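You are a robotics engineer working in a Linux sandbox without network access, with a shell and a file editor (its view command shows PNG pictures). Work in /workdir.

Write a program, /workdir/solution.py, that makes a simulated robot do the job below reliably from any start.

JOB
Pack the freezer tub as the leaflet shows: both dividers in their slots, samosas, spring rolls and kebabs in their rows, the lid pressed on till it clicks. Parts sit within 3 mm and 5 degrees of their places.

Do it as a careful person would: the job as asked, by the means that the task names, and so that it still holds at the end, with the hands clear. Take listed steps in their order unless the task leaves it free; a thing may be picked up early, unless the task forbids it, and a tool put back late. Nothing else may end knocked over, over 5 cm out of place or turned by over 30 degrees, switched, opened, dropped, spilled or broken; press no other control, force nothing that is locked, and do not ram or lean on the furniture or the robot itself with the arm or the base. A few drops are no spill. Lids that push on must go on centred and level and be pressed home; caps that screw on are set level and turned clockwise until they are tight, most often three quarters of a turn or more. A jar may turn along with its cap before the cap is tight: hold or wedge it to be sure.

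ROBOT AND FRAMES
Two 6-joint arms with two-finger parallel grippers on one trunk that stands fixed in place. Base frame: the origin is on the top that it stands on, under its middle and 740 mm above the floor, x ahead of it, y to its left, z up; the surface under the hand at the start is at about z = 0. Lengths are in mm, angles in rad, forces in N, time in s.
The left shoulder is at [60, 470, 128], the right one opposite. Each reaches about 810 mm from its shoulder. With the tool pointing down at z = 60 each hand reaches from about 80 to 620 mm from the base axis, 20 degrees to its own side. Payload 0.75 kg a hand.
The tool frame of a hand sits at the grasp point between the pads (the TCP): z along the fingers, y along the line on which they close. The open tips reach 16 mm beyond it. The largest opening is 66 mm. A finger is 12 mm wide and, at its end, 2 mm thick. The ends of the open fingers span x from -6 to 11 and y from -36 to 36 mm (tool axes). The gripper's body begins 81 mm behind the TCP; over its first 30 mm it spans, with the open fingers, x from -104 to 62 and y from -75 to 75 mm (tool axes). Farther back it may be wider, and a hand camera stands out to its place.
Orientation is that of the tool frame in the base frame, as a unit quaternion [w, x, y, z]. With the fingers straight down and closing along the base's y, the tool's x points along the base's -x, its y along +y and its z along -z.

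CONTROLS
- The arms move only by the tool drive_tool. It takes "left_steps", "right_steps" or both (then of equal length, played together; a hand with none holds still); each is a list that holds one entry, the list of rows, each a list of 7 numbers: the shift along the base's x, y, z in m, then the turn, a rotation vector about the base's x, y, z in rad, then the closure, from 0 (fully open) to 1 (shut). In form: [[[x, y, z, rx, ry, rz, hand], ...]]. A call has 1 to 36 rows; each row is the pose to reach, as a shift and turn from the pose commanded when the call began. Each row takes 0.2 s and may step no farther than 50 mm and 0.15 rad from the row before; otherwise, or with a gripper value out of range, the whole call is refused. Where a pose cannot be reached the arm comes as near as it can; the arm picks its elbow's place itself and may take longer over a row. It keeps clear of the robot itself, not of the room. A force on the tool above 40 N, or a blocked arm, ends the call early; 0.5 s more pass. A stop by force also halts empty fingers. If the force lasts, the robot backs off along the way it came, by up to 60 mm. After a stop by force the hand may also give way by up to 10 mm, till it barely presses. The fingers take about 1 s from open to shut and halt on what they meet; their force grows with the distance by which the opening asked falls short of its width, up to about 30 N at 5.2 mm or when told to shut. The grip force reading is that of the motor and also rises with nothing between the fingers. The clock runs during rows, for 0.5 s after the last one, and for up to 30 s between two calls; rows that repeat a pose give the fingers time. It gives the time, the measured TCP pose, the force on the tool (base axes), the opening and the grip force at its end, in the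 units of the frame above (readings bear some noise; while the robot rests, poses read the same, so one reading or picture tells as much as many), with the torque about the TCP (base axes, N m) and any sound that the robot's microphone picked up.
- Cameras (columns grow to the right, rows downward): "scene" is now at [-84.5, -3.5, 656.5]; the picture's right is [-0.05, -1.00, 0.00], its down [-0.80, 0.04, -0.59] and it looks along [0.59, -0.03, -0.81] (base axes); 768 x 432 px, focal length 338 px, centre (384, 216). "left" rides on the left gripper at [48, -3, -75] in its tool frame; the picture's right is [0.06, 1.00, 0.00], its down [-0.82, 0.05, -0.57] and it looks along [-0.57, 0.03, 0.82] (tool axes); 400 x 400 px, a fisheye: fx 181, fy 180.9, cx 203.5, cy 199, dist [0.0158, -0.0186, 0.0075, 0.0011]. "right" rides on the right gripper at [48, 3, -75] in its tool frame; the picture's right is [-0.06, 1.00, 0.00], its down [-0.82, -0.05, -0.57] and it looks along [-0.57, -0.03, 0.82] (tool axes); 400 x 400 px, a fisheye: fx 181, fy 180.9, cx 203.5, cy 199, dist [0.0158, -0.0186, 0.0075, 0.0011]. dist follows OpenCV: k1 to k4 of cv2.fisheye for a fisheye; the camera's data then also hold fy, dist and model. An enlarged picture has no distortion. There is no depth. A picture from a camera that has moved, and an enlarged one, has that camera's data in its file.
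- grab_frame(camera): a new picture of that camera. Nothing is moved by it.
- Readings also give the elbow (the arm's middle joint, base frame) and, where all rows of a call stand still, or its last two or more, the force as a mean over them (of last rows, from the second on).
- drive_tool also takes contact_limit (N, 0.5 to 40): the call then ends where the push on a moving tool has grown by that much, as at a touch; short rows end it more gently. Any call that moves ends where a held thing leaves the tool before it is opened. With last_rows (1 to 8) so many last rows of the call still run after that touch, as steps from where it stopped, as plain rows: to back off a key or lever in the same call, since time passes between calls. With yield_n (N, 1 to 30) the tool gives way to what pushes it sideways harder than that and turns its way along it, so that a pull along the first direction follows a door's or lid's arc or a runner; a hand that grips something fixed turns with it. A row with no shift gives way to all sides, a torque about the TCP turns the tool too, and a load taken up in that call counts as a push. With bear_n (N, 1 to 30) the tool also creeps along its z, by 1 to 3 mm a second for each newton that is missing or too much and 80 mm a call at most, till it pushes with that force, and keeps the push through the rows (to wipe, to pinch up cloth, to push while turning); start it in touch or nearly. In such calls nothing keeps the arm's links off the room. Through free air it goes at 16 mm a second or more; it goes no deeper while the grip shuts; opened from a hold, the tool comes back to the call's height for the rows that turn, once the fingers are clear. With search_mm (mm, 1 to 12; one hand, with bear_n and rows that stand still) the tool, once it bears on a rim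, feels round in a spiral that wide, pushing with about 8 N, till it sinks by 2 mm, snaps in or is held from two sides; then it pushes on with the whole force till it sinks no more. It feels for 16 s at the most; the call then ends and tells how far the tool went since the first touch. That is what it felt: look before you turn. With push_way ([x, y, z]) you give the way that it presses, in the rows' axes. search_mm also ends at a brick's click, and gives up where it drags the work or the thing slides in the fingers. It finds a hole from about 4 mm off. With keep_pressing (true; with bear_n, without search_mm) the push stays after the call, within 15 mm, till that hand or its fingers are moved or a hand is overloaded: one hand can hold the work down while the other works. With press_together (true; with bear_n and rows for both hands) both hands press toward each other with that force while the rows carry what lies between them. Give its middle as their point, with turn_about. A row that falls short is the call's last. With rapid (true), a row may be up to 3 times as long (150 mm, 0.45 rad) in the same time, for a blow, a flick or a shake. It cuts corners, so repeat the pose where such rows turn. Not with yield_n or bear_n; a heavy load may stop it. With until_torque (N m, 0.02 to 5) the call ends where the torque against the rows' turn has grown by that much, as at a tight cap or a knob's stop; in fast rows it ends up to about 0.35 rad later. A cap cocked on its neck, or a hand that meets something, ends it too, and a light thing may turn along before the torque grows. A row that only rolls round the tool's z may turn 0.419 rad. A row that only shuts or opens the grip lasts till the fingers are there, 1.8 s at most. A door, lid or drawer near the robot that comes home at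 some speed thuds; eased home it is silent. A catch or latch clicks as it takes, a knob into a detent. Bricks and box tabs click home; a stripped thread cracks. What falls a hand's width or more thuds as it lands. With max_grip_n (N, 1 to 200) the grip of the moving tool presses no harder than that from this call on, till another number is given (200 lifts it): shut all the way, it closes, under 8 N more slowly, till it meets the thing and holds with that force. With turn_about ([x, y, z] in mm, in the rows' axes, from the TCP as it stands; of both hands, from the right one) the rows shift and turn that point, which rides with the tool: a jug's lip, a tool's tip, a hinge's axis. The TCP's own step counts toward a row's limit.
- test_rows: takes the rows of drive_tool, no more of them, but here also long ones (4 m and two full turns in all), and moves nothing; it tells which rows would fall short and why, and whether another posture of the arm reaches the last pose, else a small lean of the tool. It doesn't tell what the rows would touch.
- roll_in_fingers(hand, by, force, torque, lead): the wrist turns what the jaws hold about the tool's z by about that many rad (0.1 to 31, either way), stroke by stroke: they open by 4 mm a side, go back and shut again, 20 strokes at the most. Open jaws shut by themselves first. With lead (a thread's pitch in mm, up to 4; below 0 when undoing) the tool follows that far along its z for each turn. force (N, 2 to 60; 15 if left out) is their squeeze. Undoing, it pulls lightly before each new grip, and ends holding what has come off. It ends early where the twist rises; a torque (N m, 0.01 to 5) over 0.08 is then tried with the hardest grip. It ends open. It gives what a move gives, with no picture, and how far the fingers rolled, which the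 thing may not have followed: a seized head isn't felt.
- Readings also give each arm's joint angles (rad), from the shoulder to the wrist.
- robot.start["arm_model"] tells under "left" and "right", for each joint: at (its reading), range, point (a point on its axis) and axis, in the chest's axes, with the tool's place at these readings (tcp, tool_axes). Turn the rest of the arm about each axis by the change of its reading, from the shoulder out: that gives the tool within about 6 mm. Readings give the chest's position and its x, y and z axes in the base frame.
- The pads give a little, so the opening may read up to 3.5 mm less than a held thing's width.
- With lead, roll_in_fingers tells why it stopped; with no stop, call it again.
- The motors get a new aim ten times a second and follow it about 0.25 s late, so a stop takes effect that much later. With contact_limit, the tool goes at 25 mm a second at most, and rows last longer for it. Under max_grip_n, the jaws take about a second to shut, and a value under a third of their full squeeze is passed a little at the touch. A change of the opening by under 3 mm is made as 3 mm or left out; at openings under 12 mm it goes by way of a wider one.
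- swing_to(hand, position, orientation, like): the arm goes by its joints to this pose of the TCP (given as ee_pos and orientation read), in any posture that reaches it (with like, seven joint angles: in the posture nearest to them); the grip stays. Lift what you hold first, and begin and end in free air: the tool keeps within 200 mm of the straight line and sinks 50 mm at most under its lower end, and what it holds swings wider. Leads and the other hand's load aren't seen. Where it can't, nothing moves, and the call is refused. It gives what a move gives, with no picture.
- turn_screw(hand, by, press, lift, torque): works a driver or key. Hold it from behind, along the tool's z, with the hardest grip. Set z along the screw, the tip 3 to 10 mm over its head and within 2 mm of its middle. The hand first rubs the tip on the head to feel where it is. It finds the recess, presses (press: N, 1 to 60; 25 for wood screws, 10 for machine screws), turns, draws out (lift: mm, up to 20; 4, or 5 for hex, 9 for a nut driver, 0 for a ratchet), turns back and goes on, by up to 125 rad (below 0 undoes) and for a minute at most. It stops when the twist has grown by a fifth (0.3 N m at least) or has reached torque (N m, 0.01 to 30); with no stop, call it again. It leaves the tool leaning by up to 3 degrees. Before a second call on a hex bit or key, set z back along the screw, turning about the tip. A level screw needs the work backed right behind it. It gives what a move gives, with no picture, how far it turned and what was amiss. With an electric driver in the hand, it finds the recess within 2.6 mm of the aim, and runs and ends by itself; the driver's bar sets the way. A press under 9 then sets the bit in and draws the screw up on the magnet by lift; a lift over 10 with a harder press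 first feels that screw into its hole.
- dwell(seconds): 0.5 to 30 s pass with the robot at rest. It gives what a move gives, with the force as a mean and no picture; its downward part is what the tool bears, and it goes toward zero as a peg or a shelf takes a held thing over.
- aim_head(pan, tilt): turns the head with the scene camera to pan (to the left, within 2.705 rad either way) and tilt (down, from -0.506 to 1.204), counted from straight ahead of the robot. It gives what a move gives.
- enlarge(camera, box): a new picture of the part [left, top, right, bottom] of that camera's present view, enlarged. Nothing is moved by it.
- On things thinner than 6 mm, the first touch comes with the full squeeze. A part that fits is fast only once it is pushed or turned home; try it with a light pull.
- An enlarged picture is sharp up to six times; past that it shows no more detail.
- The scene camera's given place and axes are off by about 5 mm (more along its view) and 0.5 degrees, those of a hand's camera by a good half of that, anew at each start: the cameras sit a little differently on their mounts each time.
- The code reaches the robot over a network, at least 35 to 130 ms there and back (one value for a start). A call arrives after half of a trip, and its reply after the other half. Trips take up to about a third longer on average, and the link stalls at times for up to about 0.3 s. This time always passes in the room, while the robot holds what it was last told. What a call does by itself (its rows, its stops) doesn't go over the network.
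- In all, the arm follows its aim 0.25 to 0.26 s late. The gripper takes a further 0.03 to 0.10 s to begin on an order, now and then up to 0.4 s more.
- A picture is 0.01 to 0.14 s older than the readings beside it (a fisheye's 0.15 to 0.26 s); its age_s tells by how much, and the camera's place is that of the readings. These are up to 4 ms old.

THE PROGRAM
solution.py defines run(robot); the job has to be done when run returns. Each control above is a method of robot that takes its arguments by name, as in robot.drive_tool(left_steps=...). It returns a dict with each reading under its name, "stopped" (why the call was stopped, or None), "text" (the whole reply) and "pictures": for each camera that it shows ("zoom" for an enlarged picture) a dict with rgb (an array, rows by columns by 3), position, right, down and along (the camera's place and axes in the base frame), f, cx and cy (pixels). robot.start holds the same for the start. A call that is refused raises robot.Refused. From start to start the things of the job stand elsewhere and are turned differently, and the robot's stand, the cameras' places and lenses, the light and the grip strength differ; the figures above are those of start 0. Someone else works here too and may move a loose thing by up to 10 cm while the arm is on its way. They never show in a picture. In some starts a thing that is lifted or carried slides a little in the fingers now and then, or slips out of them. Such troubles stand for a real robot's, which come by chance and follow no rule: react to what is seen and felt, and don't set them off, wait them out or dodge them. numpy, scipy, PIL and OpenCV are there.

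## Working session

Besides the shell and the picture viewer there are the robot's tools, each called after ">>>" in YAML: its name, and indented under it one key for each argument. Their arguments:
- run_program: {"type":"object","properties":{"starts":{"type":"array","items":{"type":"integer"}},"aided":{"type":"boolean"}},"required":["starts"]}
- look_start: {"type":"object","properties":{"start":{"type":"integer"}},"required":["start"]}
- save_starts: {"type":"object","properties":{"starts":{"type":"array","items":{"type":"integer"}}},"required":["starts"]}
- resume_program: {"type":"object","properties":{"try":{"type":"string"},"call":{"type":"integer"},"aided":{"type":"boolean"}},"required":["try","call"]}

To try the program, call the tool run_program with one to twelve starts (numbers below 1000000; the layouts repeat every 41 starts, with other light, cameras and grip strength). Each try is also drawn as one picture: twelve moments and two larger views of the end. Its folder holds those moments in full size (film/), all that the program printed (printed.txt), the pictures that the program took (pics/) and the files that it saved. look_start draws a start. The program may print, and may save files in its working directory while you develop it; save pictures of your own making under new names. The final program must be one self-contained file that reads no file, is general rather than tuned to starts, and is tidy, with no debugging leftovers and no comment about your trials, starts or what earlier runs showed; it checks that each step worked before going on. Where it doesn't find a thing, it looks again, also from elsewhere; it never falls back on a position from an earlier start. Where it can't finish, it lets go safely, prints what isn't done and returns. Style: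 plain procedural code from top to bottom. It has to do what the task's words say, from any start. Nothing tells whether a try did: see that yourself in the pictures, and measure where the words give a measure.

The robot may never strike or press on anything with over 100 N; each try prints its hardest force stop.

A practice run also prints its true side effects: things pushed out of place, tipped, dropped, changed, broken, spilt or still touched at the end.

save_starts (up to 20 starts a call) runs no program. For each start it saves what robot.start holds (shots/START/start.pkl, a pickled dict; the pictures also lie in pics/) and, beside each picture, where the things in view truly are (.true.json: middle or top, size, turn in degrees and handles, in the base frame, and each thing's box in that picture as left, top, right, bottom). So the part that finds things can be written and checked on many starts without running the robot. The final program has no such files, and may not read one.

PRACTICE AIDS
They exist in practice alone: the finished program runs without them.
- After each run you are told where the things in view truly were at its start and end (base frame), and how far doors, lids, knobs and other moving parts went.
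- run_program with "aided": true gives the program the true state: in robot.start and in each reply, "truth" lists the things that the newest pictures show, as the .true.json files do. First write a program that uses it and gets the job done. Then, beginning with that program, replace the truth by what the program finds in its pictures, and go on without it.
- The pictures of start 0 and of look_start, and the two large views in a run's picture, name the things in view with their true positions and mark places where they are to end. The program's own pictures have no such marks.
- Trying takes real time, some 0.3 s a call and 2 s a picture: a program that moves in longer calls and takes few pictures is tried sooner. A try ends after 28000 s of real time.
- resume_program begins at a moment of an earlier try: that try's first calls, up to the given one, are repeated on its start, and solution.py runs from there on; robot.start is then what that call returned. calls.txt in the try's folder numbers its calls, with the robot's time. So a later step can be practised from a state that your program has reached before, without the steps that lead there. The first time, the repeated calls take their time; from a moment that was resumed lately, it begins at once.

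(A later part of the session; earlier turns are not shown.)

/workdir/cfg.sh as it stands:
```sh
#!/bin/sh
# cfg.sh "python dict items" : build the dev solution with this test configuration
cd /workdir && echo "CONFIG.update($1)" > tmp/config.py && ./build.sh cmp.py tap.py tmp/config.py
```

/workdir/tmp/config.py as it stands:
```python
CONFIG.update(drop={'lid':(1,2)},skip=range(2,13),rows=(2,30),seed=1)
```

```bash
cd /workdir && cp -r src tmp/src_ctx6 && ./cfg.sh "stop=99" && cat nt.sh ed.py dev.py && nproc
```

```text
#!/bin/sh
# nt.sh run start [grep pattern]
sed -E 's/array\(//g; s/\.0\b//g; s/([0-9])\. /\1 /g; s/([0-9])\.\]/\1]/g; s/([0-9])\.,/\1,/g; s/,//g; s/ +/ /g; s/\[ /[/g; s/ \]/]/g; s/-0([] ])/0\1/g; s/[()]//g' /workdir/runs/$1_start$2/notes.txt | grep -E "${3:-.}" | cut -c1-${4:-170}
def sub(f,a,b,n=1):
    f='/workdir/src/'+f if not f.startswith('/') else f
    s=open(f).read();assert s.count(a)==n,(f,a,s.count(a));open(f,'w').write(s.replace(a,b))
def cut(f,a,b,new):
    """replace from the start of a up to (not including) b"""
    f='/workdir/src/'+f if not f.startswith('/') else f
    s=open(f).read();assert s.count(a)==1,(f,a,s.count(a));i=s.index(a);j=s.index(b,i+1) if b else len(s);open(f,'w').write(s[:i]+new+s[j:])
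import pickle,glob,sys,time
import numpy as np
np.set_printoptions(precision=2,suppress=True,linewidth=170)
for f in sorted(glob.glob('/workdir/src/[a-z]_*.py')): exec(compile(open(f).read(),f,'exec'))
def load(run): return pickle.load(open(run+'/log.pkl','rb'))
def save(f,im): cv2.imwrite(f,np.ascontiguousarray(im[...,::-1]))
def given(c):
    u,_,v=np.linalg.svd(np.c_[c['right'],c['down'],c['along']]);return pose(u@v,c['position'])
def draw(p,items,s=1,gain=1):
    im=cv2.resize(np.clip(p['rgb']*float(gain),0,255).astype(np.uint8),None,fx=s,fy=s,interpolation=cv2.INTER_CUBIC)
    for outline,T in items:
        M=inv(p['eye'])@T
        for name,e in outline(M):
            P=apply(T,e[:,:3]);h=hidden(p['eye'][:3,3],P,p['blocks'],1)
            for q,hh in zip(pixels_of(p,P),h):
                if abs(q).max()<3000: cv2.circle(im,tuple(int(v) for v in((q+.5)*s-.5).round()),1,(0,0,255) if hh else (255,0,0),-1)
    return im
def sheet(ims,cols,f='/workdir/tmp/a.png',s=1):
    h=max(i.shape[0] for i in ims);w=max(i.shape[1] for i in ims)
    W=np.zeros((h*((len(ims)+cols-1)//cols),w*cols,3),np.uint8)
    for k,i in enumerate(ims):
        if i.ndim==2: i=np.dstack([np.clip(i*255,0,255).astype(np.uint8)]*3)
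        W[k//cols*h:k//cols*h+i.shape[0],k%cols*w:k%cols*w+i.shape[1]]=i
    save(f,cv2.resize(W,None,fx=s,fy=s,interpolation=cv2.INTER_AREA))
def last(start=None): return sorted(glob.glob('/workdir/runs/*_start%s'%('*' if start is None else start)))[-1]
exec(open('/workdir/cmp.py').read())
class Fake:
    def __init__(s,r):
        s.L=load(r);s.r=r;s.files=sorted(f for f in glob.glob(r+'/pics/*.png') if '/000_' not in f)
        s.P=[dict(next(iter(x['pictures'].values())),rgb=cv2.imread(f)[...,::-1].copy()) for (n,k,x),f in zip([l for l in s.L[1:] if l[2].get('pictures')],s.files)]
    def aim_head(s,**k): pass
    def grab_frame(s,**k): return {'pictures':{'scene':s.P[2]}}
    def enlarge(s,camera,box):
        c=[(np.abs(np.array(k['box'])-box).sum(),i) for i,k in enumerate([l[1] for l in s.L[1:] if l[2].get('pictures')]) if k.get('camera')=='scene' and 'box' in k]
        return {'pictures':{'zoom':s.P[min(c)[1]]}}
class Rec:
    """pictures and readings of a run, by call index"""
    def __init__(s,r):
        s.r=r;s.L=load(r);fs=sorted(f for f in glob.glob(r+'/pics/*.png') if '/000_' not in f)
        fs.sort(key=lambda f:int(f.split('/')[-1].split('_')[0]))
        s.files=dict(zip([i for i,l in enumerate(s.L) if i and l[2].get('pictures')],fs))
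        s.states=sorted(glob.glob(r+'/state*.pkl'))
        s.notes=[(int(l[:4]),l[4:].strip()) for l in open(r+'/notes.txt') if l[:4].strip().isdigit()]
    def state(s,i):
        c=[f for f in s.states if int(f[-8:-4])<=i] or s.states[:1]
        return pickle.load(open(c[-1],'rb'))
    def arm(s,i,name):
        a=[a for a in s.state(i)[0] if a['name']==name][0]
        take_reading(a,[l[2] for l in s.L[:i+1] if name+'_joint angles' in l[2]][-1]);return a
    def pic(s,i):
        n,k,r=s.L[i];p=dict(next(iter(r['pictures'].values())),rgb=cv2.imread(s.files[i])[...,::-1].copy())
        if k['camera']=='scene':
            sc=s.state(i)[1]['scene'];return dict(p,eye=sc['eye'],cast=sc['cast'],range=750,blocks=[])
        a=s.arm(i,k['camera'])
        return dict(p,eye=a['tool']@a['mount'],cast=a['cast'],range=110,q=a['q'],opening=a['opening'],blocks=moved_blocks(a['tool'],hand_blocks(a['opening'])),arm=a)
    def calls(s,word): return [i for i,t in s.notes if t.startswith(word)]
2
```

>>> run_program:
  starts: [46,47,48,49,50,51,52,53,54,55,56,57]
  aided: true

```text
start 46: the program ran to its end; ended at 917 s after 540 calls; force stops 0; side effects: none; picture: runs/027_start46/film.png
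truly, at the start (base frame, mm): freezer tub middle [402.0, -58.0, 33.0], turned -90.0 degrees; teal divider middle [245.0, -58.0, 38.0], turned -90.0 degrees; teal divider middle [205.0, -58.0, 38.0], turned -90.0 degrees; samosa middle [139.0, 337.0, 11.0], turned -31.0 degrees; samosa middle [538.0, 282.0, 13.0], turned 46.0 degrees; samosa middle [381.0, 238.0, 23.0], turned -61.0 degrees; spring roll middle [435.0, 330.0, 24.0], turned -87.0 degrees; spring roll middle [365.0, 330.0, 24.0], turned -94.0 degrees; spring roll middle [119.0, 160.0, 12.0], turned -155.0 degrees; spring roll middle [231.0, 370.0, 24.0], turned 81.0 degrees; kebab middle [465.0, 137.0, 21.0], turned -90.0 degrees; kebab middle [345.0, 153.0, 21.0], turned -11.0 degrees; kebab middle [233.0, 270.0, 21.0], turned 172.0 degrees; kebab middle [145.0, 22.0, 9.0], turned -31.0 degrees; clear lid middle [325.0, -396.0, 27.0], turned 10.0 degrees; yellow napkin middle [386.0, -644.0, 18.0], its own corners [[355.0, -667.0, 1.0], [272.0, -608.0, 13.0], [461.0, -672.0, 18.0], [483.0, -710.0, 1.0]], 20% lying open
truly, at the end (base frame, mm): freezer tub middle [403.0, -56.0, 33.0], turned -90.0 degrees; teal divider middle [403.0, -7.0, 34.0], turned 180.0 degrees; teal divider middle [403.0, -112.0, 34.0], turned 180.0 degrees; samosa middle [328.0, 28.0, 27.0], turned 150.0 degrees; samosa middle [401.0, 26.0, 27.0], turned 150.0 degrees; samosa middle [482.0, 34.0, 27.0], turned -90.0 degrees; spring roll middle [432.0, -59.0, 28.0], turned -90.0 degrees; spring roll middle [376.0, -59.0, 28.0], turned -90.0 degrees; spring roll middle [483.0, -59.0, 28.0], turned 90.0 degrees; spring roll middle [322.0, -59.0, 28.0], turned 89.0 degrees; kebab middle [321.0, -151.0, 25.0], turned -14.0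 degrees; kebab middle [429.0, -152.0, 25.0], turned 20.0 degrees; kebab middle [375.0, -151.0, 25.0], turned 142.0 degrees; kebab middle [482.0, -151.0, 25.0], turned -30.0 degrees; clear lid middle [403.0, -56.0, 61.0], turned 90.0 degrees; yellow napkin middle [386.0, -644.0, 18.0], its own corners [[355.0, -667.0, 1.0], [272.0, -608.0, 13.0], [461.0, -672.0, 18.0], [483.0, -710.0, 1.0]], 20% lying open
tries 11211111111121 worst (3.1, 3) (1.0, 8)
The tub is packed and closed.
calls 541 pics 157 cpu 44

start 47: the program ran to its end; ended at 1317 s after 784 calls; force stops 0; side effects: none; picture: runs/027_start47/film.png
truly, at the start (base frame, mm): freezer tub middle [402.0, -8.0, 33.0], turned -90.0 degrees; teal divider middle [245.0, -8.0, 38.0], turned -90.0 degrees; teal divider middle [205.0, -8.0, 38.0], turned -90.0 degrees; samosa middle [112.0, 287.0, 11.0], turned 76.0 degrees; samosa middle [353.0, 273.0, 23.0], turned -102.0 degrees; samosa middle [452.0, 304.0, 23.0], turned -172.0 degrees; spring roll middle [515.0, 335.0, 24.0], turned -84.0 degrees; spring roll middle [368.0, 395.0, 24.0], turned -179.0 degrees; spring roll middle [257.0, 173.0, 24.0], turned -15.0 degrees; spring roll middle [187.0, 293.0, 24.0], turned 76.0 degrees; kebab middle [464.0, 171.0, 21.0], turned -135.0 degrees; kebab middle [340.0, 168.0, 21.0], turned -77.0 degrees; kebab middle [149.0, 99.0, 9.0], turned -49.0 degrees; kebab middle [206.0, 390.0, 21.0], turned -102.0 degrees; clear lid middle [350.0, -300.0, 27.0], turned 0.0 degrees; yellow napkin middle [386.0, -594.0, 18.0], its own corners [[355.0, -617.0, 1.0], [272.0, -558.0, 13.0], [461.0, -622.0, 18.0], [483.0, -660.0, 1.0]], 20% lying open
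truly, at the end (base frame, mm): freezer tub middle [403.0, -5.0, 33.0], turned -90.0 degrees; teal divider middle [403.0, -61.0, 34.0], turned 180.0 degrees; teal divider middle [404.0, 44.0, 34.0], turned 0.0 degrees; samosa middle [400.0, 94.0, 27.0], turned 29.0 degrees; samosa middle [470.0, 77.0, 27.0], turned 149.0 degrees; samosa middle [328.0, 81.0, 27.0], turned 150.0 degrees; spring roll middle [376.0, -9.0, 28.0], turned -90.0 degrees; spring roll middle [483.0, -9.0, 28.0], turned 90.0 degrees; spring roll middle [430.0, -9.0, 28.0], turned -90.0 degrees; spring roll middle [322.0, -7.0, 28.0], turned 89.0 degrees; kebab middle [429.0, -100.0, 25.0], turned 165.0 degrees; kebab middle [375.0, -100.0, 25.0], turned -122.0 degrees; kebab middle [483.0, -100.0, 25.0], turned -34.0 degrees; kebab middle [324.0, -99.0, 25.0], turned 4.0 degrees; clear lid middle [403.0, -5.0, 61.0], turned 90.0 degrees; yellow napkin middle [386.0, -594.0, 18.0], its own corners [[355.0, -617.0, 1.0], [272.0, -558.0, 13.0], [461.0, -622.0, 18.0], [483.0, -660.0, 1.0]], 20% lying open
tries 11d11111211111 worst (3.2, 2) (1.0, 8)
The tub is packed and closed.
calls 785 pics 220 cpu 50

start 48: the program ran to its end; ended at 1101 s after 639 calls; force stops 0; side effects: none; picture: runs/027_start48/film.png
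truly, at the start (base frame, mm): freezer tub middle [402.0, -58.0, 33.0], turned -90.0 degrees; teal divider middle [245.0, -58.0, 38.0], turned -90.0 degrees; teal divider middle [205.0, -58.0, 38.0], turned -90.0 degrees; samosa middle [293.0, 340.0, 23.0], turned -99.0 degrees; samosa middle [353.0, 223.0, 23.0], turned -102.0 degrees; samosa middle [453.0, 226.0, 23.0], turned -86.0 degrees; spring roll middle [450.0, 344.0, 24.0], turned -37.0 degrees; spring roll middle [541.0, 318.0, 19.0], turned -55.0 degrees; spring roll middle [130.0, 139.0, 12.0], turned -36.0 degrees; spring roll middle [204.0, 377.0, 24.0], turned -47.0 degrees; kebab middle [482.0, 135.0, 21.0], turned 4.0 degrees; kebab middle [409.0, 129.0, 21.0], turned -143.0 degrees; kebab middle [232.0, 163.0, 21.0], turned -113.0 degrees; kebab middle [120.0, 58.0, 9.0], turned -86.0 degrees; clear lid middle [316.0, -403.0, 27.0], turned -169.0 degrees; yellow napkin middle [386.0, -644.0, 18.0], its own corners [[355.0, -667.0, 1.0], [272.0, -608.0, 13.0], [461.0, -672.0, 18.0], [483.0, -710.0, 1.0]], 20% lying open
truly, at the end (base frame, mm): freezer tub middle [406.0, -56.0, 33.0], turned -89.0 degrees; teal divider middle [405.0, -7.0, 34.0], turned -179.0 degrees; teal divider middle [406.0, -112.0, 34.0], turned -179.0 degrees; samosa middle [401.0, 29.0, 27.0], turned 151.0 degrees; samosa middle [329.0, 28.0, 27.0], turned 151.0 degrees; samosa middle [471.0, 42.0, 27.0], turned 29.0 degrees; spring roll middle [432.0, -59.0, 28.0], turned -90.0 degrees; spring roll middle [325.0, -61.0, 28.0], turned -89.0 degrees; spring roll middle [487.0, -59.0, 28.0], turned -90.0 degrees; spring roll middle [379.0, -60.0, 28.0], turned 90.0 degrees; kebab middle [326.0, -151.0, 25.0], turned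 79.0 degrees; kebab middle [380.0, -150.0, 25.0], turned 52.0 degrees; kebab middle [433.0, -151.0, 25.0], turned -98.0 degrees; kebab middle [486.0, -149.0, 25.0], turned -85.0 degrees; clear lid middle [406.0, -56.0, 61.0], turned -89.0 degrees; yellow napkin middle [386.0, -644.0, 18.0], its own corners [[355.0, -667.0, 1.0], [272.0, -608.0, 13.0], [461.0, -672.0, 18.0], [483.0, -710.0, 1.0]], 20% lying open
tries 11221112211121 worst (2.7, 9) (2.0, 2)
The tub is packed and closed.
calls 640 pics 183 cpu 49

start 49: the program ran to its end; ended at 1104 s after 629 calls; force stops 0; side effects: none; picture: runs/027_start49/film.png
truly, at the start (base frame, mm): freezer tub middle [401.0, -109.0, 33.0], turned -91.0 degrees; teal divider middle [244.0, -107.0, 38.0], turned -91.0 degrees; teal divider middle [204.0, -106.0, 38.0], turned -91.0 degrees; samosa middle [233.0, 200.0, 23.0], turned -120.0 degrees; samosa middle [383.0, 185.0, 23.0], turned 98.0 degrees; samosa middle [565.0, 222.0, 10.0], turned -136.0 degrees; spring roll middle [516.0, 298.0, 24.0], turned 31.0 degrees; spring roll middle [395.0, 276.0, 24.0], turned -25.0 degrees; spring roll middle [176.0, 305.0, 22.0], turned -153.0 degrees; spring roll middle [113.0, 57.0, 12.0], turned -135.0 degrees; kebab middle [466.0, 86.0, 21.0], turned -91.0 degrees; kebab middle [386.0, 87.0, 21.0], turned -21.0 degrees; kebab middle [195.0, 92.0, 21.0], turned -8.0 degrees; kebab middle [155.0, 208.0, 9.0], turned 65.0 degrees; clear lid middle [346.0, -400.0, 27.0], turned -1.0 degrees; yellow napkin middle [386.0, -694.0, 18.0], its own corners [[355.0, -717.0, 1.0], [272.0, -658.0, 13.0], [461.0, -722.0, 18.0], [483.0, -760.0, 1.0]], 20% lying open
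truly, at the end (base frame, mm): freezer tub middle [403.0, -107.0, 33.0], turned -90.0 degrees; teal divider middle [403.0, -162.0, 34.0], turned -180.0 degrees; teal divider middle [403.0, -57.0, 34.0], turned -180.0 degrees; samosa middle [473.0, -22.0, 27.0], turned 151.0 degrees; samosa middle [328.0, -9.0, 27.0], turned 30.0 degrees; samosa middle [411.0, -14.0, 26.0], turned 90.0 degrees; spring roll middle [430.0, -109.0, 28.0], turned -90.0 degrees; spring roll middle [377.0, -110.0, 28.0], turned -90.0 degrees; spring roll middle [322.0, -111.0, 28.0], turned -90.0 degrees; spring roll middle [484.0, -110.0, 28.0], turned 90.0 degrees; kebab middle [322.0, -200.0, 25.0], turned -135.0 degrees; kebab middle [430.0, -201.0, 25.0], turned 10.0 degrees; kebab middle [484.0, -200.0, 25.0], turned 9.0 degrees; kebab middle [377.0, -201.0, 25.0], turned 36.0 degrees; clear lid middle [403.0, -107.0, 61.0], turned 90.0 degrees; yellow napkin middle [386.0, -694.0, 18.0], its own corners [[355.0, -717.0, 1.0], [272.0, -658.0, 13.0], [461.0, -722.0, 18.0], [483.0, -760.0, 1.0]], 20% lying open
tries 11311111211221 worst (2.1, 3) (1.0, 2)
The tub is packed and closed.
calls 630 pics 177 cpu 56

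start 50: the program ran to its end; ended at 1412 s after 763 calls; force stops 0; side effects: none; picture: runs/027_start50/film.png
truly, at the start (base frame, mm): freezer tub middle [402.0, -108.0, 33.0], turned -90.0 degrees; teal divider middle [245.0, -108.0, 38.0], turned -90.0 degrees; teal divider middle [205.0, -108.0, 38.0], turned -90.0 degrees; samosa middle [147.0, 339.0, 11.0], turned 10.0 degrees; samosa middle [369.0, 168.0, 23.0], turned -122.0 degrees; samosa middle [504.0, 174.0, 23.0], turned 28.0 degrees; spring roll middle [455.0, 264.0, 24.0], turned -6.0 degrees; spring roll middle [365.0, 280.0, 24.0], turned -94.0 degrees; spring roll middle [295.0, 280.0, 24.0], turned -88.0 degrees; spring roll middle [231.0, 154.0, 24.0], turned -18.0 degrees; kebab middle [465.0, 87.0, 21.0], turned -90.0 degrees; kebab middle [365.0, 69.0, 21.0], turned 128.0 degrees; kebab middle [270.0, 75.0, 21.0], turned -156.0 degrees; kebab middle [150.0, 115.0, 9.0], turned 65.0 degrees; clear lid middle [308.0, -435.0, 27.0], turned 109.0 degrees; yellow napkin middle [386.0, -694.0, 18.0], its own corners [[355.0, -717.0, 1.0], [272.0, -658.0, 13.0], [461.0, -722.0, 18.0], [483.0, -760.0, 1.0]], 20% lying open
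truly, at the end (base frame, mm): freezer tub middle [404.0, -107.0, 33.0], turned -90.0 degrees; teal divider middle [403.0, -163.0, 34.0], turned 180.0 degrees; teal divider middle [404.0, -58.0, 34.0], turned 180.0 degrees; samosa middle [401.0, -23.0, 27.0], turned 150.0 degrees; samosa middle [470.0, -23.0, 27.0], turned 151.0 degrees; samosa middle [489.0, 96.0, 36.0], turned 33.0 degrees; spring roll middle [455.0, 264.0, 24.0], turned -6.0 degrees; spring roll middle [365.0, 280.0, 24.0], turned -94.0 degrees; spring roll middle [295.0, 280.0, 24.0], turned -88.0 degrees; spring roll middle [231.0, 154.0, 24.0], turned -18.0 degrees; kebab middle [465.0, 87.0, 21.0], turned -90.0 degrees; kebab middle [365.0, 69.0, 21.0], turned 128.0 degrees; kebab middle [270.0, 75.0, 21.0], turned -156.0 degrees; kebab middle [150.0, 115.0, 9.0], turned 65.0 degrees; clear lid middle [308.0, -435.0, 27.0], turned 109.0 degrees; yellow napkin middle [386.0, -694.0, 18.0], its own corners [[355.0, -717.0, 1.0], [272.0, -658.0, 13.0], [461.0, -722.0, 18.0], [483.0, -760.0, 1.0]], 20% lying open
tries 114211000000000 worst (366.7, 5) (72.0, 8)
Not done: samosa, spring roll, spring roll, spring roll, spring roll, kebab, kebab, kebab, kebab, lid
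calls 764 pics 254 cpu 126

start 51: the program ran to its end; ended at 1541 s after 872 calls; force stops 0; side effects: none; picture: runs/027_start51/film.png
truly, at the start (base frame, mm): freezer tub middle [402.0, -108.0, 33.0], turned -90.0 degrees; teal divider middle [245.0, -108.0, 38.0], turned -90.0 degrees; teal divider middle [205.0, -108.0, 38.0], turned -90.0 degrees; samosa middle [223.0, 153.0, 23.0], turned -154.0 degrees; samosa middle [541.0, 222.0, 12.0], turned -176.0 degrees; samosa middle [535.0, 308.0, 13.0], turned -11.0 degrees; spring roll middle [436.0, 177.0, 24.0], turned -176.0 degrees; spring roll middle [364.0, 262.0, 24.0], turned 177.0 degrees; spring roll middle [270.0, 260.0, 24.0], turned 25.0 degrees; spring roll middle [172.0, 252.0, 21.0], turned 135.0 degrees; kebab middle [465.0, 117.0, 21.0], turned 91.0 degrees; kebab middle [359.0, 101.0, 21.0], turned 106.0 degrees; kebab middle [201.0, 49.0, 21.0], turned 130.0 degrees; kebab middle [136.0, -78.0, 9.0], turned -103.0 degrees; clear lid middle [350.0, -436.0, 27.0], turned -104.0 degrees; yellow napkin middle [386.0, -694.0, 18.0], its own corners [[355.0, -717.0, 1.0], [272.0, -658.0, 13.0], [461.0, -722.0, 18.0], [483.0, -760.0, 1.0]], 20% lying open
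truly, at the end (base frame, mm): freezer tub middle [403.0, -107.0, 33.0], turned -90.0 degrees; teal divider middle [404.0, -164.0, 34.0], turned 180.0 degrees; teal divider middle [404.0, -58.0, 34.0], turned -180.0 degrees; samosa middle [472.0, -22.0, 27.0], turned 150.0 degrees; samosa middle [328.0, -23.0, 27.0], turned 150.0 degrees; samosa middle [412.0, -16.0, 27.0], turned -90.0 degrees; spring roll middle [430.0, -112.0, 28.0], turned 90.0 degrees; spring roll middle [483.0, -110.0, 28.0], turned -90.0 degrees; spring roll middle [376.0, -111.0, 28.0], turned -89.0 degrees; spring roll middle [323.0, -111.0, 28.0], turned -90.0 degrees; kebab middle [322.0, -201.0, 25.0], turned 107.0 degrees; kebab middle [377.0, -203.0, 25.0], turned 136.0 degrees; kebab middle [429.0, -203.0, 25.0], turned -170.0 degrees; kebab middle [483.0, -202.0, 25.0], turned -102.0 degrees; clear lid middle [403.0, -107.0, 61.0], turned -90.0 degrees; yellow napkin middle [386.0, -694.0, 18.0], its own corners [[355.0, -717.0, 1.0], [272.0, -658.0, 13.0], [461.0, -722.0, 18.0], [483.0, -760.0, 1.0]], 20% lying open
tries 11423221211171 worst (1.6, 11) (1.0, 7)
The tub is packed and closed.
calls 873 pics 244 cpu 122

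start 52: the program ran to its end; ended at 1085 s after 654 calls; force stops 0; side effects: none; picture: runs/027_start52/film.png
truly, at the start (base frame, mm): freezer tub middle [402.0, -108.0, 33.0], turned -90.0 degrees; teal divider middle [245.0, -108.0, 38.0], turned -90.0 degrees; teal divider middle [205.0, -108.0, 38.0], turned -90.0 degrees; samosa middle [157.0, 329.0, 14.0], turned -98.0 degrees; samosa middle [539.0, 208.0, 13.0], turned -35.0 degrees; samosa middle [375.0, 186.0, 23.0], turned 146.0 degrees; spring roll middle [480.0, 298.0, 24.0], turned -97.0 degrees; spring roll middle [363.0, 300.0, 24.0], turned 128.0 degrees; spring roll middle [245.0, 302.0, 24.0], turned 63.0 degrees; spring roll middle [183.0, 81.0, 24.0], turned 116.0 degrees; kebab middle [465.0, 87.0, 21.0], turned -90.0 degrees; kebab middle [355.0, 88.0, 21.0], turned -44.0 degrees; kebab middle [131.0, -16.0, 9.0], turned -121.0 degrees; kebab middle [256.0, 158.0, 21.0], turned 112.0 degrees; clear lid middle [310.0, -416.0, 27.0], turned 92.0 degrees; yellow napkin middle [386.0, -694.0, 18.0], its own corners [[355.0, -717.0, 1.0], [272.0, -658.0, 13.0], [461.0, -722.0, 18.0], [483.0, -760.0, 1.0]], 20% lying open
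truly, at the end (base frame, mm): freezer tub middle [403.0, -107.0, 33.0], turned -90.0 degrees; teal divider middle [403.0, -163.0, 34.0], turned -180.0 degrees; teal divider middle [403.0, -58.0, 34.0], turned -180.0 degrees; samosa middle [328.0, -10.0, 27.0], turned 30.0 degrees; samosa middle [411.0, -15.0, 27.0], turned -90.0 degrees; samosa middle [472.0, -10.0, 27.0], turned 28.0 degrees; spring roll middle [430.0, -111.0, 28.0], turned -90.0 degrees; spring roll middle [377.0, -111.0, 28.0], turned 90.0 degrees; spring roll middle [321.0, -109.0, 28.0], turned 90.0 degrees; spring roll middle [484.0, -111.0, 28.0], turned 90.0 degrees; kebab middle [322.0, -201.0, 25.0], turned -134.0 degrees; kebab middle [430.0, -203.0, 25.0], turned -14.0 degrees; kebab middle [483.0, -201.0, 25.0], turned -122.0 degrees; kebab middle [377.0, -203.0, 25.0], turned 128.0 degrees; clear lid middle [403.0, -107.0, 61.0], turned 90.0 degrees; yellow napkin middle [386.0, -694.0, 18.0], its own corners [[355.0, -717.0, 1.0], [272.0, -658.0, 13.0], [461.0, -722.0, 18.0], [483.0, -760.0, 1.0]], 20% lying open
tries 11321122111121 worst (1.8, 8) (2.0, 2)
The tub is packed and closed.
calls 655 pics 184 cpu 46

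start 53: the program ran to its end; ended at 1012 s after 578 calls; force stops 0; side effects: none; picture: runs/027_start53/film.png
truly, at the start (base frame, mm): freezer tub middle [402.0, -8.0, 33.0], turned -90.0 degrees; teal divider middle [245.0, -8.0, 38.0], turned -90.0 degrees; teal divider middle [205.0, -8.0, 38.0], turned -90.0 degrees; samosa middle [107.0, 211.0, 11.0], turned -3.0 degrees; samosa middle [353.0, 273.0, 23.0], turned -102.0 degrees; samosa middle [453.0, 276.0, 23.0], turned -86.0 degrees; spring roll middle [426.0, 360.0, 24.0], turned 45.0 degrees; spring roll middle [551.0, 295.0, 12.0], turned 121.0 degrees; spring roll middle [270.0, 352.0, 24.0], turned 3.0 degrees; spring roll middle [184.0, 278.0, 24.0], turned 109.0 degrees; kebab middle [496.0, 195.0, 21.0], turned 129.0 degrees; kebab middle [385.0, 187.0, 21.0], turned -20.0 degrees; kebab middle [144.0, 134.0, 9.0], turned 77.0 degrees; kebab middle [260.0, 207.0, 21.0], turned -94.0 degrees; clear lid middle [335.0, -322.0, 27.0], turned 26.0 degrees; yellow napkin middle [386.0, -594.0, 18.0], its own corners [[355.0, -617.0, 1.0], [272.0, -558.0, 13.0], [461.0, -622.0, 18.0], [483.0, -660.0, 1.0]], 20% lying open
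truly, at the end (base frame, mm): freezer tub middle [401.0, -7.0, 33.0], turned -90.0 degrees; teal divider middle [401.0, 41.0, 34.0], turned 0.0 degrees; teal divider middle [401.0, -63.0, 34.0], turned -180.0 degrees; samosa middle [409.0, 85.0, 27.0], turned -90.0 degrees; samosa middle [326.0, 77.0, 27.0], turned 150.0 degrees; samosa middle [480.0, 83.0, 27.0], turned -90.0 degrees; spring roll middle [481.0, -11.0, 28.0], turned -90.0 degrees; spring roll middle [374.0, -10.0, 28.0], turned 90.0 degrees; spring roll middle [428.0, -12.0, 28.0], turned -90.0 degrees; spring roll middle [320.0, -10.0, 28.0], turned 90.0 degrees; kebab middle [373.0, -102.0, 25.0], turned 8.0 degrees; kebab middle [428.0, -102.0, 25.0], turned -95.0 degrees; kebab middle [482.0, -102.0, 25.0], turned 2.0 degrees; kebab middle [320.0, -102.0, 25.0], turned -24.0 degrees; clear lid middle [401.0, -7.0, 61.0], turned 90.0 degrees; yellow napkin middle [386.0, -594.0, 18.0], its own corners [[355.0, -617.0, 1.0], [272.0, -558.0, 13.0], [461.0, -622.0, 18.0], [483.0, -660.0, 1.0]], 20% lying open
tries 11311111111121 worst (1.5, 6) (0.0, 13)
The tub is packed and closed.
calls 579 pics 165 cpu 59

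start 54: the program ran to its end; ended at 1322 s after 768 calls; force stops 0; side effects: none; picture: runs/027_start54/film.png
truly, at the start (base frame, mm): freezer tub middle [402.0, -58.0, 33.0], turned -90.0 degrees; teal divider middle [245.0, -58.0, 38.0], turned -90.0 degrees; teal divider middle [205.0, -58.0, 38.0], turned -90.0 degrees; samosa middle [131.0, 80.0, 11.0], turned -33.0 degrees; samosa middle [353.0, 223.0, 23.0], turned -102.0 degrees; samosa middle [453.0, 226.0, 23.0], turned -86.0 degrees; spring roll middle [370.0, 362.0, 24.0], turned 140.0 degrees; spring roll middle [540.0, 296.0, 19.0], turned 149.0 degrees; spring roll middle [234.0, 112.0, 24.0], turned 116.0 degrees; spring roll middle [198.0, 313.0, 24.0], turned 156.0 degrees; kebab middle [492.0, 157.0, 21.0], turned -96.0 degrees; kebab middle [425.0, 120.0, 21.0], turned 108.0 degrees; kebab middle [116.0, 286.0, 9.0], turned -158.0 degrees; kebab middle [173.0, 236.0, 18.0], turned 96.0 degrees; clear lid middle [350.0, -350.0, 27.0], turned 0.0 degrees; yellow napkin middle [386.0, -644.0, 18.0], its own corners [[355.0, -667.0, 1.0], [272.0, -608.0, 13.0], [461.0, -672.0, 18.0], [483.0, -710.0, 1.0]], 20% lying open
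truly, at the end (base frame, mm): freezer tub middle [404.0, -56.0, 33.0], turned -90.0 degrees; teal divider middle [403.0, -7.0, 34.0], turned 180.0 degrees; teal divider middle [404.0, -112.0, 34.0], turned 180.0 degrees; samosa middle [412.0, 35.0, 27.0], turned -90.0 degrees; samosa middle [328.0, 29.0, 27.0], turned 150.0 degrees; samosa middle [484.0, 35.0, 27.0], turned -90.0 degrees; spring roll middle [430.0, -59.0, 28.0], turned 90.0 degrees; spring roll middle [323.0, -60.0, 28.0], turned 90.0 degrees; spring roll middle [485.0, -60.0, 28.0], turned 89.0 degrees; spring roll middle [376.0, -60.0, 28.0], turned -90.0 degrees; kebab middle [483.0, -152.0, 25.0], turned -22.0 degrees; kebab middle [322.0, -150.0, 25.0], turned -177.0 degrees; kebab middle [377.0, -151.0, 25.0], turned -79.0 degrees; kebab middle [430.0, -152.0, 25.0], turned -164.0 degrees; clear lid middle [404.0, -56.0, 61.0], turned 90.0 degrees; yellow napkin middle [386.0, -644.0, 18.0], its own corners [[355.0, -667.0, 1.0], [272.0, -608.0, 13.0], [461.0, -672.0, 18.0], [483.0, -710.0, 1.0]], 20% lying open
tries 11321111224321 worst (2.3, 9) (1.0, 5)
The tub is packed and closed.
calls 769 pics 215 cpu 70

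start 55: the program ran to its end; ended at 1272 s after 745 calls; force stops 0; side effects: none; picture: runs/027_start55/film.png
truly, at the start (base frame, mm): freezer tub middle [402.0, -108.0, 33.0], turned -90.0 degrees; teal divider middle [245.0, -108.0, 38.0], turned -90.0 degrees; teal divider middle [205.0, -108.0, 38.0], turned -90.0 degrees; samosa middle [144.0, 284.0, 11.0], turned 29.0 degrees; samosa middle [353.0, 173.0, 23.0], turned -102.0 degrees; samosa middle [441.0, 212.0, 23.0], turned -164.0 degrees; spring roll middle [499.0, 309.0, 24.0], turned 7.0 degrees; spring roll middle [353.0, 301.0, 24.0], turned 156.0 degrees; spring roll middle [128.0, 159.0, 12.0], turned 51.0 degrees; spring roll middle [258.0, 271.0, 24.0], turned -94.0 degrees; kebab middle [444.0, 100.0, 21.0], turned -179.0 degrees; kebab middle [385.0, 87.0, 21.0], turned -20.0 degrees; kebab middle [121.0, -60.0, 9.0], turned -140.0 degrees; kebab middle [255.0, 192.0, 21.0], turned 65.0 degrees; clear lid middle [338.0, -481.0, 27.0], turned -176.0 degrees; yellow napkin middle [386.0, -694.0, 18.0], its own corners [[355.0, -717.0, 1.0], [272.0, -658.0, 13.0], [461.0, -722.0, 18.0], [483.0, -760.0, 1.0]], 20% lying open
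truly, at the end (base frame, mm): freezer tub middle [402.0, -108.0, 33.0], turned -90.0 degrees; teal divider middle [402.0, -164.0, 34.0], turned -180.0 degrees; teal divider middle [402.0, -58.0, 34.0], turned -180.0 degrees; samosa middle [337.0, -18.0, 27.0], turned -90.0 degrees; samosa middle [410.0, -16.0, 27.0], turned -90.0 degrees; samosa middle [469.0, -25.0, 27.0], turned 151.0 degrees; spring roll middle [429.0, -109.0, 28.0], turned -90.0 degrees; spring roll middle [322.0, -112.0, 28.0], turned 90.0 degrees; spring roll middle [482.0, -111.0, 28.0], turned -90.0 degrees; spring roll middle [375.0, -111.0, 28.0], turned -90.0 degrees; kebab middle [376.0, -203.0, 25.0], turned 152.0 degrees; kebab middle [429.0, -202.0, 25.0], turned 11.0 degrees; kebab middle [483.0, -201.0, 25.0], turned -140.0 degrees; kebab middle [322.0, -203.0, 25.0], turned 66.0 degrees; clear lid middle [402.0, -108.0, 61.0], turned -90.0 degrees; yellow napkin middle [386.0, -694.0, 18.0], its own corners [[355.0, -717.0, 1.0], [272.0, -658.0, 13.0], [461.0, -722.0, 18.0], [483.0, -760.0, 1.0]], 20% lying open
tries 11321111411251 worst (2.5, 6) (1.0, 2)
The tub is packed and closed.
calls 746 pics 211 cpu 115

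start 56: the program ran to its end; ended at 1321 s after 799 calls; force stops 0; side effects: none; picture: runs/027_start56/film.png
truly, at the start (base frame, mm): freezer tub middle [402.0, -8.0, 33.0], turned -90.0 degrees; teal divider middle [245.0, -8.0, 38.0], turned -90.0 degrees; teal divider middle [205.0, -8.0, 38.0], turned -90.0 degrees; samosa middle [123.0, 46.0, 11.0], turned 156.0 degrees; samosa middle [359.0, 353.0, 23.0], turned 91.0 degrees; samosa middle [436.0, 393.0, 23.0], turned 95.0 degrees; spring roll middle [538.0, 376.0, 19.0], turned 38.0 degrees; spring roll middle [537.0, 292.0, 20.0], turned -176.0 degrees; spring roll middle [302.0, 470.0, 12.0], turned -6.0 degrees; spring roll middle [206.0, 336.0, 24.0], turned -108.0 degrees; kebab middle [502.0, 182.0, 21.0], turned -2.0 degrees; kebab middle [381.0, 169.0, 21.0], turned 46.0 degrees; kebab middle [163.0, 215.0, 15.0], turned 129.0 degrees; kebab middle [281.0, 330.0, 21.0], turned 50.0 degrees; clear lid middle [350.0, -300.0, 27.0], turned 0.0 degrees; yellow napkin middle [386.0, -594.0, 18.0], its own corners [[355.0, -617.0, 1.0], [272.0, -558.0, 13.0], [461.0, -622.0, 18.0], [483.0, -660.0, 1.0]], 20% lying open
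truly, at the end (base frame, mm): freezer tub middle [403.0, -6.0, 33.0], turned -90.0 degrees; teal divider middle [403.0, 43.0, 34.0], turned 0.0 degrees; teal divider middle [402.0, -62.0, 34.0], turned -180.0 degrees; samosa middle [471.0, 76.0, 27.0], turned 150.0 degrees; samosa middle [327.0, 92.0, 27.0], turned 30.0 degrees; samosa middle [399.0, 92.0, 27.0], turned 30.0 degrees; spring roll middle [376.0, -11.0, 28.0], turned -90.0 degrees; spring roll middle [322.0, -10.0, 28.0], turned 90.0 degrees; spring roll middle [484.0, -9.0, 28.0], turned -90.0 degrees; spring roll middle [430.0, -10.0, 28.0], turned 91.0 degrees; kebab middle [376.0, -101.0, 25.0], turned -78.0 degrees; kebab middle [429.0, -102.0, 25.0], turned -30.0 degrees; kebab middle [321.0, -101.0, 25.0], turned 135.0 degrees; kebab middle [482.0, -101.0, 25.0], turned 125.0 degrees; clear lid middle [403.0, -6.0, 61.0], turned 90.0 degrees; yellow napkin middle [386.0, -594.0, 18.0], its own corners [[355.0, -617.0, 1.0], [272.0, -558.0, 13.0], [461.0, -622.0, 18.0], [483.0, -660.0, 1.0]], 20% lying open
tries 21611112322121 worst (2.9, 2) (1.0, 6)
The tub is packed and closed.
calls 800 pics 227 cpu 65

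start 57: the program ran to its end; ended at 1292 s after 766 calls; force stops 0; side effects: none; picture: runs/027_start57/film.png
truly, at the start (base frame, mm): freezer tub middle [402.0, -108.0, 33.0], turned -90.0 degrees; teal divider middle [245.0, -108.0, 38.0], turned -90.0 degrees; teal divider middle [205.0, -108.0, 38.0], turned -90.0 degrees; samosa middle [106.0, -70.0, 11.0], turned 68.0 degrees; samosa middle [383.0, 186.0, 23.0], turned 163.0 degrees; samosa middle [543.0, 181.0, 14.0], turned 105.0 degrees; spring roll middle [435.0, 280.0, 24.0], turned -87.0 degrees; spring roll middle [535.0, 286.0, 20.0], turned 30.0 degrees; spring roll middle [287.0, 339.0, 21.0], turned -73.0 degrees; spring roll middle [130.0, 205.0, 12.0], turned -92.0 degrees; kebab middle [503.0, 71.0, 21.0], turned -93.0 degrees; kebab middle [403.0, 84.0, 21.0], turned -64.0 degrees; kebab middle [183.0, 311.0, 21.0], turned -53.0 degrees; kebab middle [297.0, 195.0, 21.0], turned 95.0 degrees; clear lid middle [350.0, -400.0, 27.0], turned 0.0 degrees; teal t-shirt middle [495.0, 556.0, 28.0], its own corners (two of the hem, then the upper outer ends) [[558.0, 538.0, 2.0], [529.0, 625.0, 2.0], [499.0, 652.0, 1.0], [539.0, 474.0, 1.0]], the middle of its top edge [395.0, 577.0, 2.0], 20% lying open
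truly, at the end (base frame, mm): freezer tub middle [409.0, -108.0, 33.0], turned -88.0 degrees; teal divider middle [407.0, -59.0, 34.0], turned -178.0 degrees; teal divider middle [411.0, -164.0, 34.0], turned -178.0 degrees; samosa middle [485.0, -14.0, 27.0], turned -88.0 degrees; samosa middle [402.0, -25.0, 27.0], turned 152.0 degrees; samosa middle [330.0, -27.0, 27.0], turned 151.0 degrees; spring roll middle [437.0, -112.0, 28.0], turned -89.0 degrees; spring roll middle [382.0, -113.0, 28.0], turned -89.0 degrees; spring roll middle [329.0, -114.0, 28.0], turned -88.0 degrees; spring roll middle [491.0, -109.0, 28.0], turned -89.0 degrees; kebab middle [331.0, -204.0, 25.0], turned -136.0 degrees; kebab middle [492.0, -201.0, 25.0], turned 177.0 degrees; kebab middle [386.0, -203.0, 25.0], turned 84.0 degrees; kebab middle [438.0, -202.0, 25.0], turned -128.0 degrees; clear lid middle [409.0, -108.0, 61.0], turned 92.0 degrees; yellow napkin middle [386.0, -694.0, 18.0], its own corners [[355.0, -717.0, 1.0], [272.0, -658.0, 13.0], [461.0, -722.0, 18.0], [483.0, -760.0, 1.0]], 20% lying open
tries 11311222212221 worst (1.8, 3) (1.0, 7)
The tub is packed and closed.
calls 767 pics 210 cpu 50
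```

```bash
cd /workdir && ./nt.sh 027 50 "MOVE|=|LACK|STOP|SOUND|gripped|seen|again|SHORT" 150 | tail -70
```

```text
 122 = 0 true [0 0 0 0] 0 scene [0 0 0 0] 0.94
 122 MOVE 1 divider right from [250.1 -110.8 38] cost 0 drop 0 lean 0
 125 seen 0.99 [-1.5 -0.9 0.2 0.1 -0.4 0.1]
 128 again 0.99 [-0.7 -3.5 2.5 -0.1 0.9 0.1]
 132 gripped 2 of 3 30.6
 166 = 1 true [0 1 0 0] 0 scene [0 0 0 0] 0.97
 166 MOVE 2 samosa left from [514.5 164.9 22.7] cost 5.79 drop 4 lean 24.33
 169 seen 0.97 [-0.1 -1.6 -0.2 -0.3 0.1 -0.5]
 173 again 0.98 [-0.1 0.1 0.1 -0.4 0.3 -0.1]
 175 gripped 50 of 52.3 3.3
 177 STOPPED stopped in row 9 left hand: the held thing left the tool; the commanded pose is now the measured one
 177 SHORT []
 183 MOVE 2 samosa left from [367.1 170 22.6] cost 5.79 drop 4 lean 24.33
 186 seen 0.98 [0.7 -1.8 2.6 0 -0.2 0]
 189 again 1 [0.2 0 -0.4 -0.1 -0.2 -0.1]
 192 gripped 50.7 of 52.3 2.8
 195 STOPPED stopped in row 6 left hand: the held thing left the tool; the commanded pose is now the measured one
 195 SHORT []
 202 = 2 true [-15.8 -3.7 0.5 1] 0 scene [-16.1 -3.9 0.6 1.7] 1
 202 MOVE 2 samosa right from [463.1 -23.9 27.1] cost 6.73 drop 4 lean 16
 205 seen 1 [-0.2 -0.3 0.9 0.2 0.8 -0.6]
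 209 again 0.96 [0.3 -0.7 0.7 0.3 0.9 0.1]
 214 gripped 50.3 of 52.38 2.9
 228 = 2 true [-15.8 0.3 0.5 1] 0 scene [-16.2 0.7 0.6 1.6] 1
 228 MOVE 2 samosa right from [463 -19.2 27.1] cost 1.13 drop None lean 16 push 1 -3
 231 seen 1 [-1.6 0.2 2.3 0.3 0.4 -0.3]
 236 again 0.58 [-0.8 -0.4 -0.5 0.3 1.7 -1]
 252 = 2 true [-2.8 0.3 0.5 1] 0 scene [-1.5 1 0.1 1.5] 1
 252 MOVE 3 samosa left from [153.6 329.5 10.6] cost 1.64 drop 1 lean 16
 255 seen 0.97 [2.6 -1.4 -0.1 -1.3 -6.6 -1]
 259 again 1 [0 -0.4 1.2 -2.4 -6.2 0.1]
 262 gripped 50.7 of 52.38 3.7
 282 = 3 true [-2.9 -1.6 0.5 2] 0 scene [-2.8 -0.1 0.1 3.5] 1
 282 MOVE 3 samosa right from [405.8 -19.6 26.6] cost 0.65 drop 1 lean 8
 285 seen 1 [-0.6 0.4 0.5 0 0.2 -0.7]
 289 again 0.98 [0 -0.9 0.4 0 0.2 0]
 293 gripped 50.7 of 52.38 3.5
 311 = 3 true [0.3 -0.8 0.5 0] 0 scene [0 0.2 0.1 0.6] 1
 327 MOVE 4 samosa left from [524.7 90.1 22.5] cost 1.98 drop 2 lean 16 aside
 331 seen 0.03 [-0.6 1.5 0 1.5 -5.1 -2.1]
 355 MOVE 4 samosa left from [525.3 92.2 22.3] cost 3.31 drop 2 lean 24 aside
 358 seen 0.05 [-3.8 4.4 -1.7 -0.6 -2.4 -11.6]
 381 MOVE 4 samosa left from [524.9 92.5 23.8] cost 5.69 drop 2.5 lean 16
 384 seen 0.07 [-1.2 4.3 -1.7 0 1.4 -9.8]
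 407 MOVE 4 samosa left from [524.6 91.9 22.6] cost 5.47 drop 2 lean 24 aside
 411 seen 0.07 [5.2 2.3 0 1.7 -6 2.8]
 435 MOVE 4 samosa left from [524.7 90.3 22.5] cost 6.49 drop 2 lean 32 aside
 438 seen 0.12 [-10.1 -3.2 -0.8 3.1 -15 8.3]
 460 MOVE 4 samosa left from [525.1 91.5 23.4] cost 7.64 drop 2 lean 32 aside
 463 seen 0.07 [-4.8 0.4 -4.2 0.3 -3 -12]
 486 MOVE 4 samosa left from [524.6 90.8 23.4] cost 10.55 drop 4 lean 16.49
 489 seen 0.12 [4.1 0.4 -0.3 0.8 -3.7 7.7]
 512 MOVE 4 samosa left from [525.2 91.2 22.3] cost 9.47 drop 2 lean 16 aside
 515 seen 0.05 [1.6 -0.3 -0.1 0.4 -1 11.8]
 538 MOVE 4 samosa left from [525.2 90.7 23] cost 10.63 drop 2 lean 16.49 aside
 542 seen 0.05 [0.8 -0.1 -1.1 1.8 1.1 11.3]
 566 MOVE 4 samosa left from [524.8 90.9 22.3] cost 11.75 drop 2 lean 24.33 aside
 569 seen 0.05 [-1.9 2.2 1.1 0.7 -7.6 -16.9]
 592 MOVE 4 samosa left from [524.5 92.8 18.7] cost 11.24 drop 2 lean 16 aside
 595 seen 0.13 [2.8 0.4 3.3 1 -5.2 8.2]
 618 MOVE 4 samosa left from [525 90.8 23] cost 12.64 drop 2 lean 16 aside
 621 seen 0.05 [-4.2 1.5 -1.2 1.5 -2.5 -13.6]
 644 MOVE 4 samosa left from [525.5 90.5 23.7] cost 13.52 drop 2 lean 8 aside
 647 seen 0.05 [-2.2 -2.5 -1.9 0.2 8.1 -0.6]
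 670 MOVE 4 samosa left from [525.2 91.2 23] cost 14.86 drop 2 lean 24 aside
 673 seen 0.1 [-0.8 4.6 -0.3 0.8 0 -12]
 711 MOVE 4 samosa left from [524.3 98 22.6] cost 15.79 drop 2 lean 4 aside
 714 seen 0.12 [-3.4 4.1 -0.4 0.1 0.2 -9.7]
 737 MOVE 4 samosa left from [524.9 92.6 23.2] cost 17.25 drop 2 lean 24 aside
 740 seen 0 [-3.3 0.5 -1.1 0.3 -4.6 -1.8]
```

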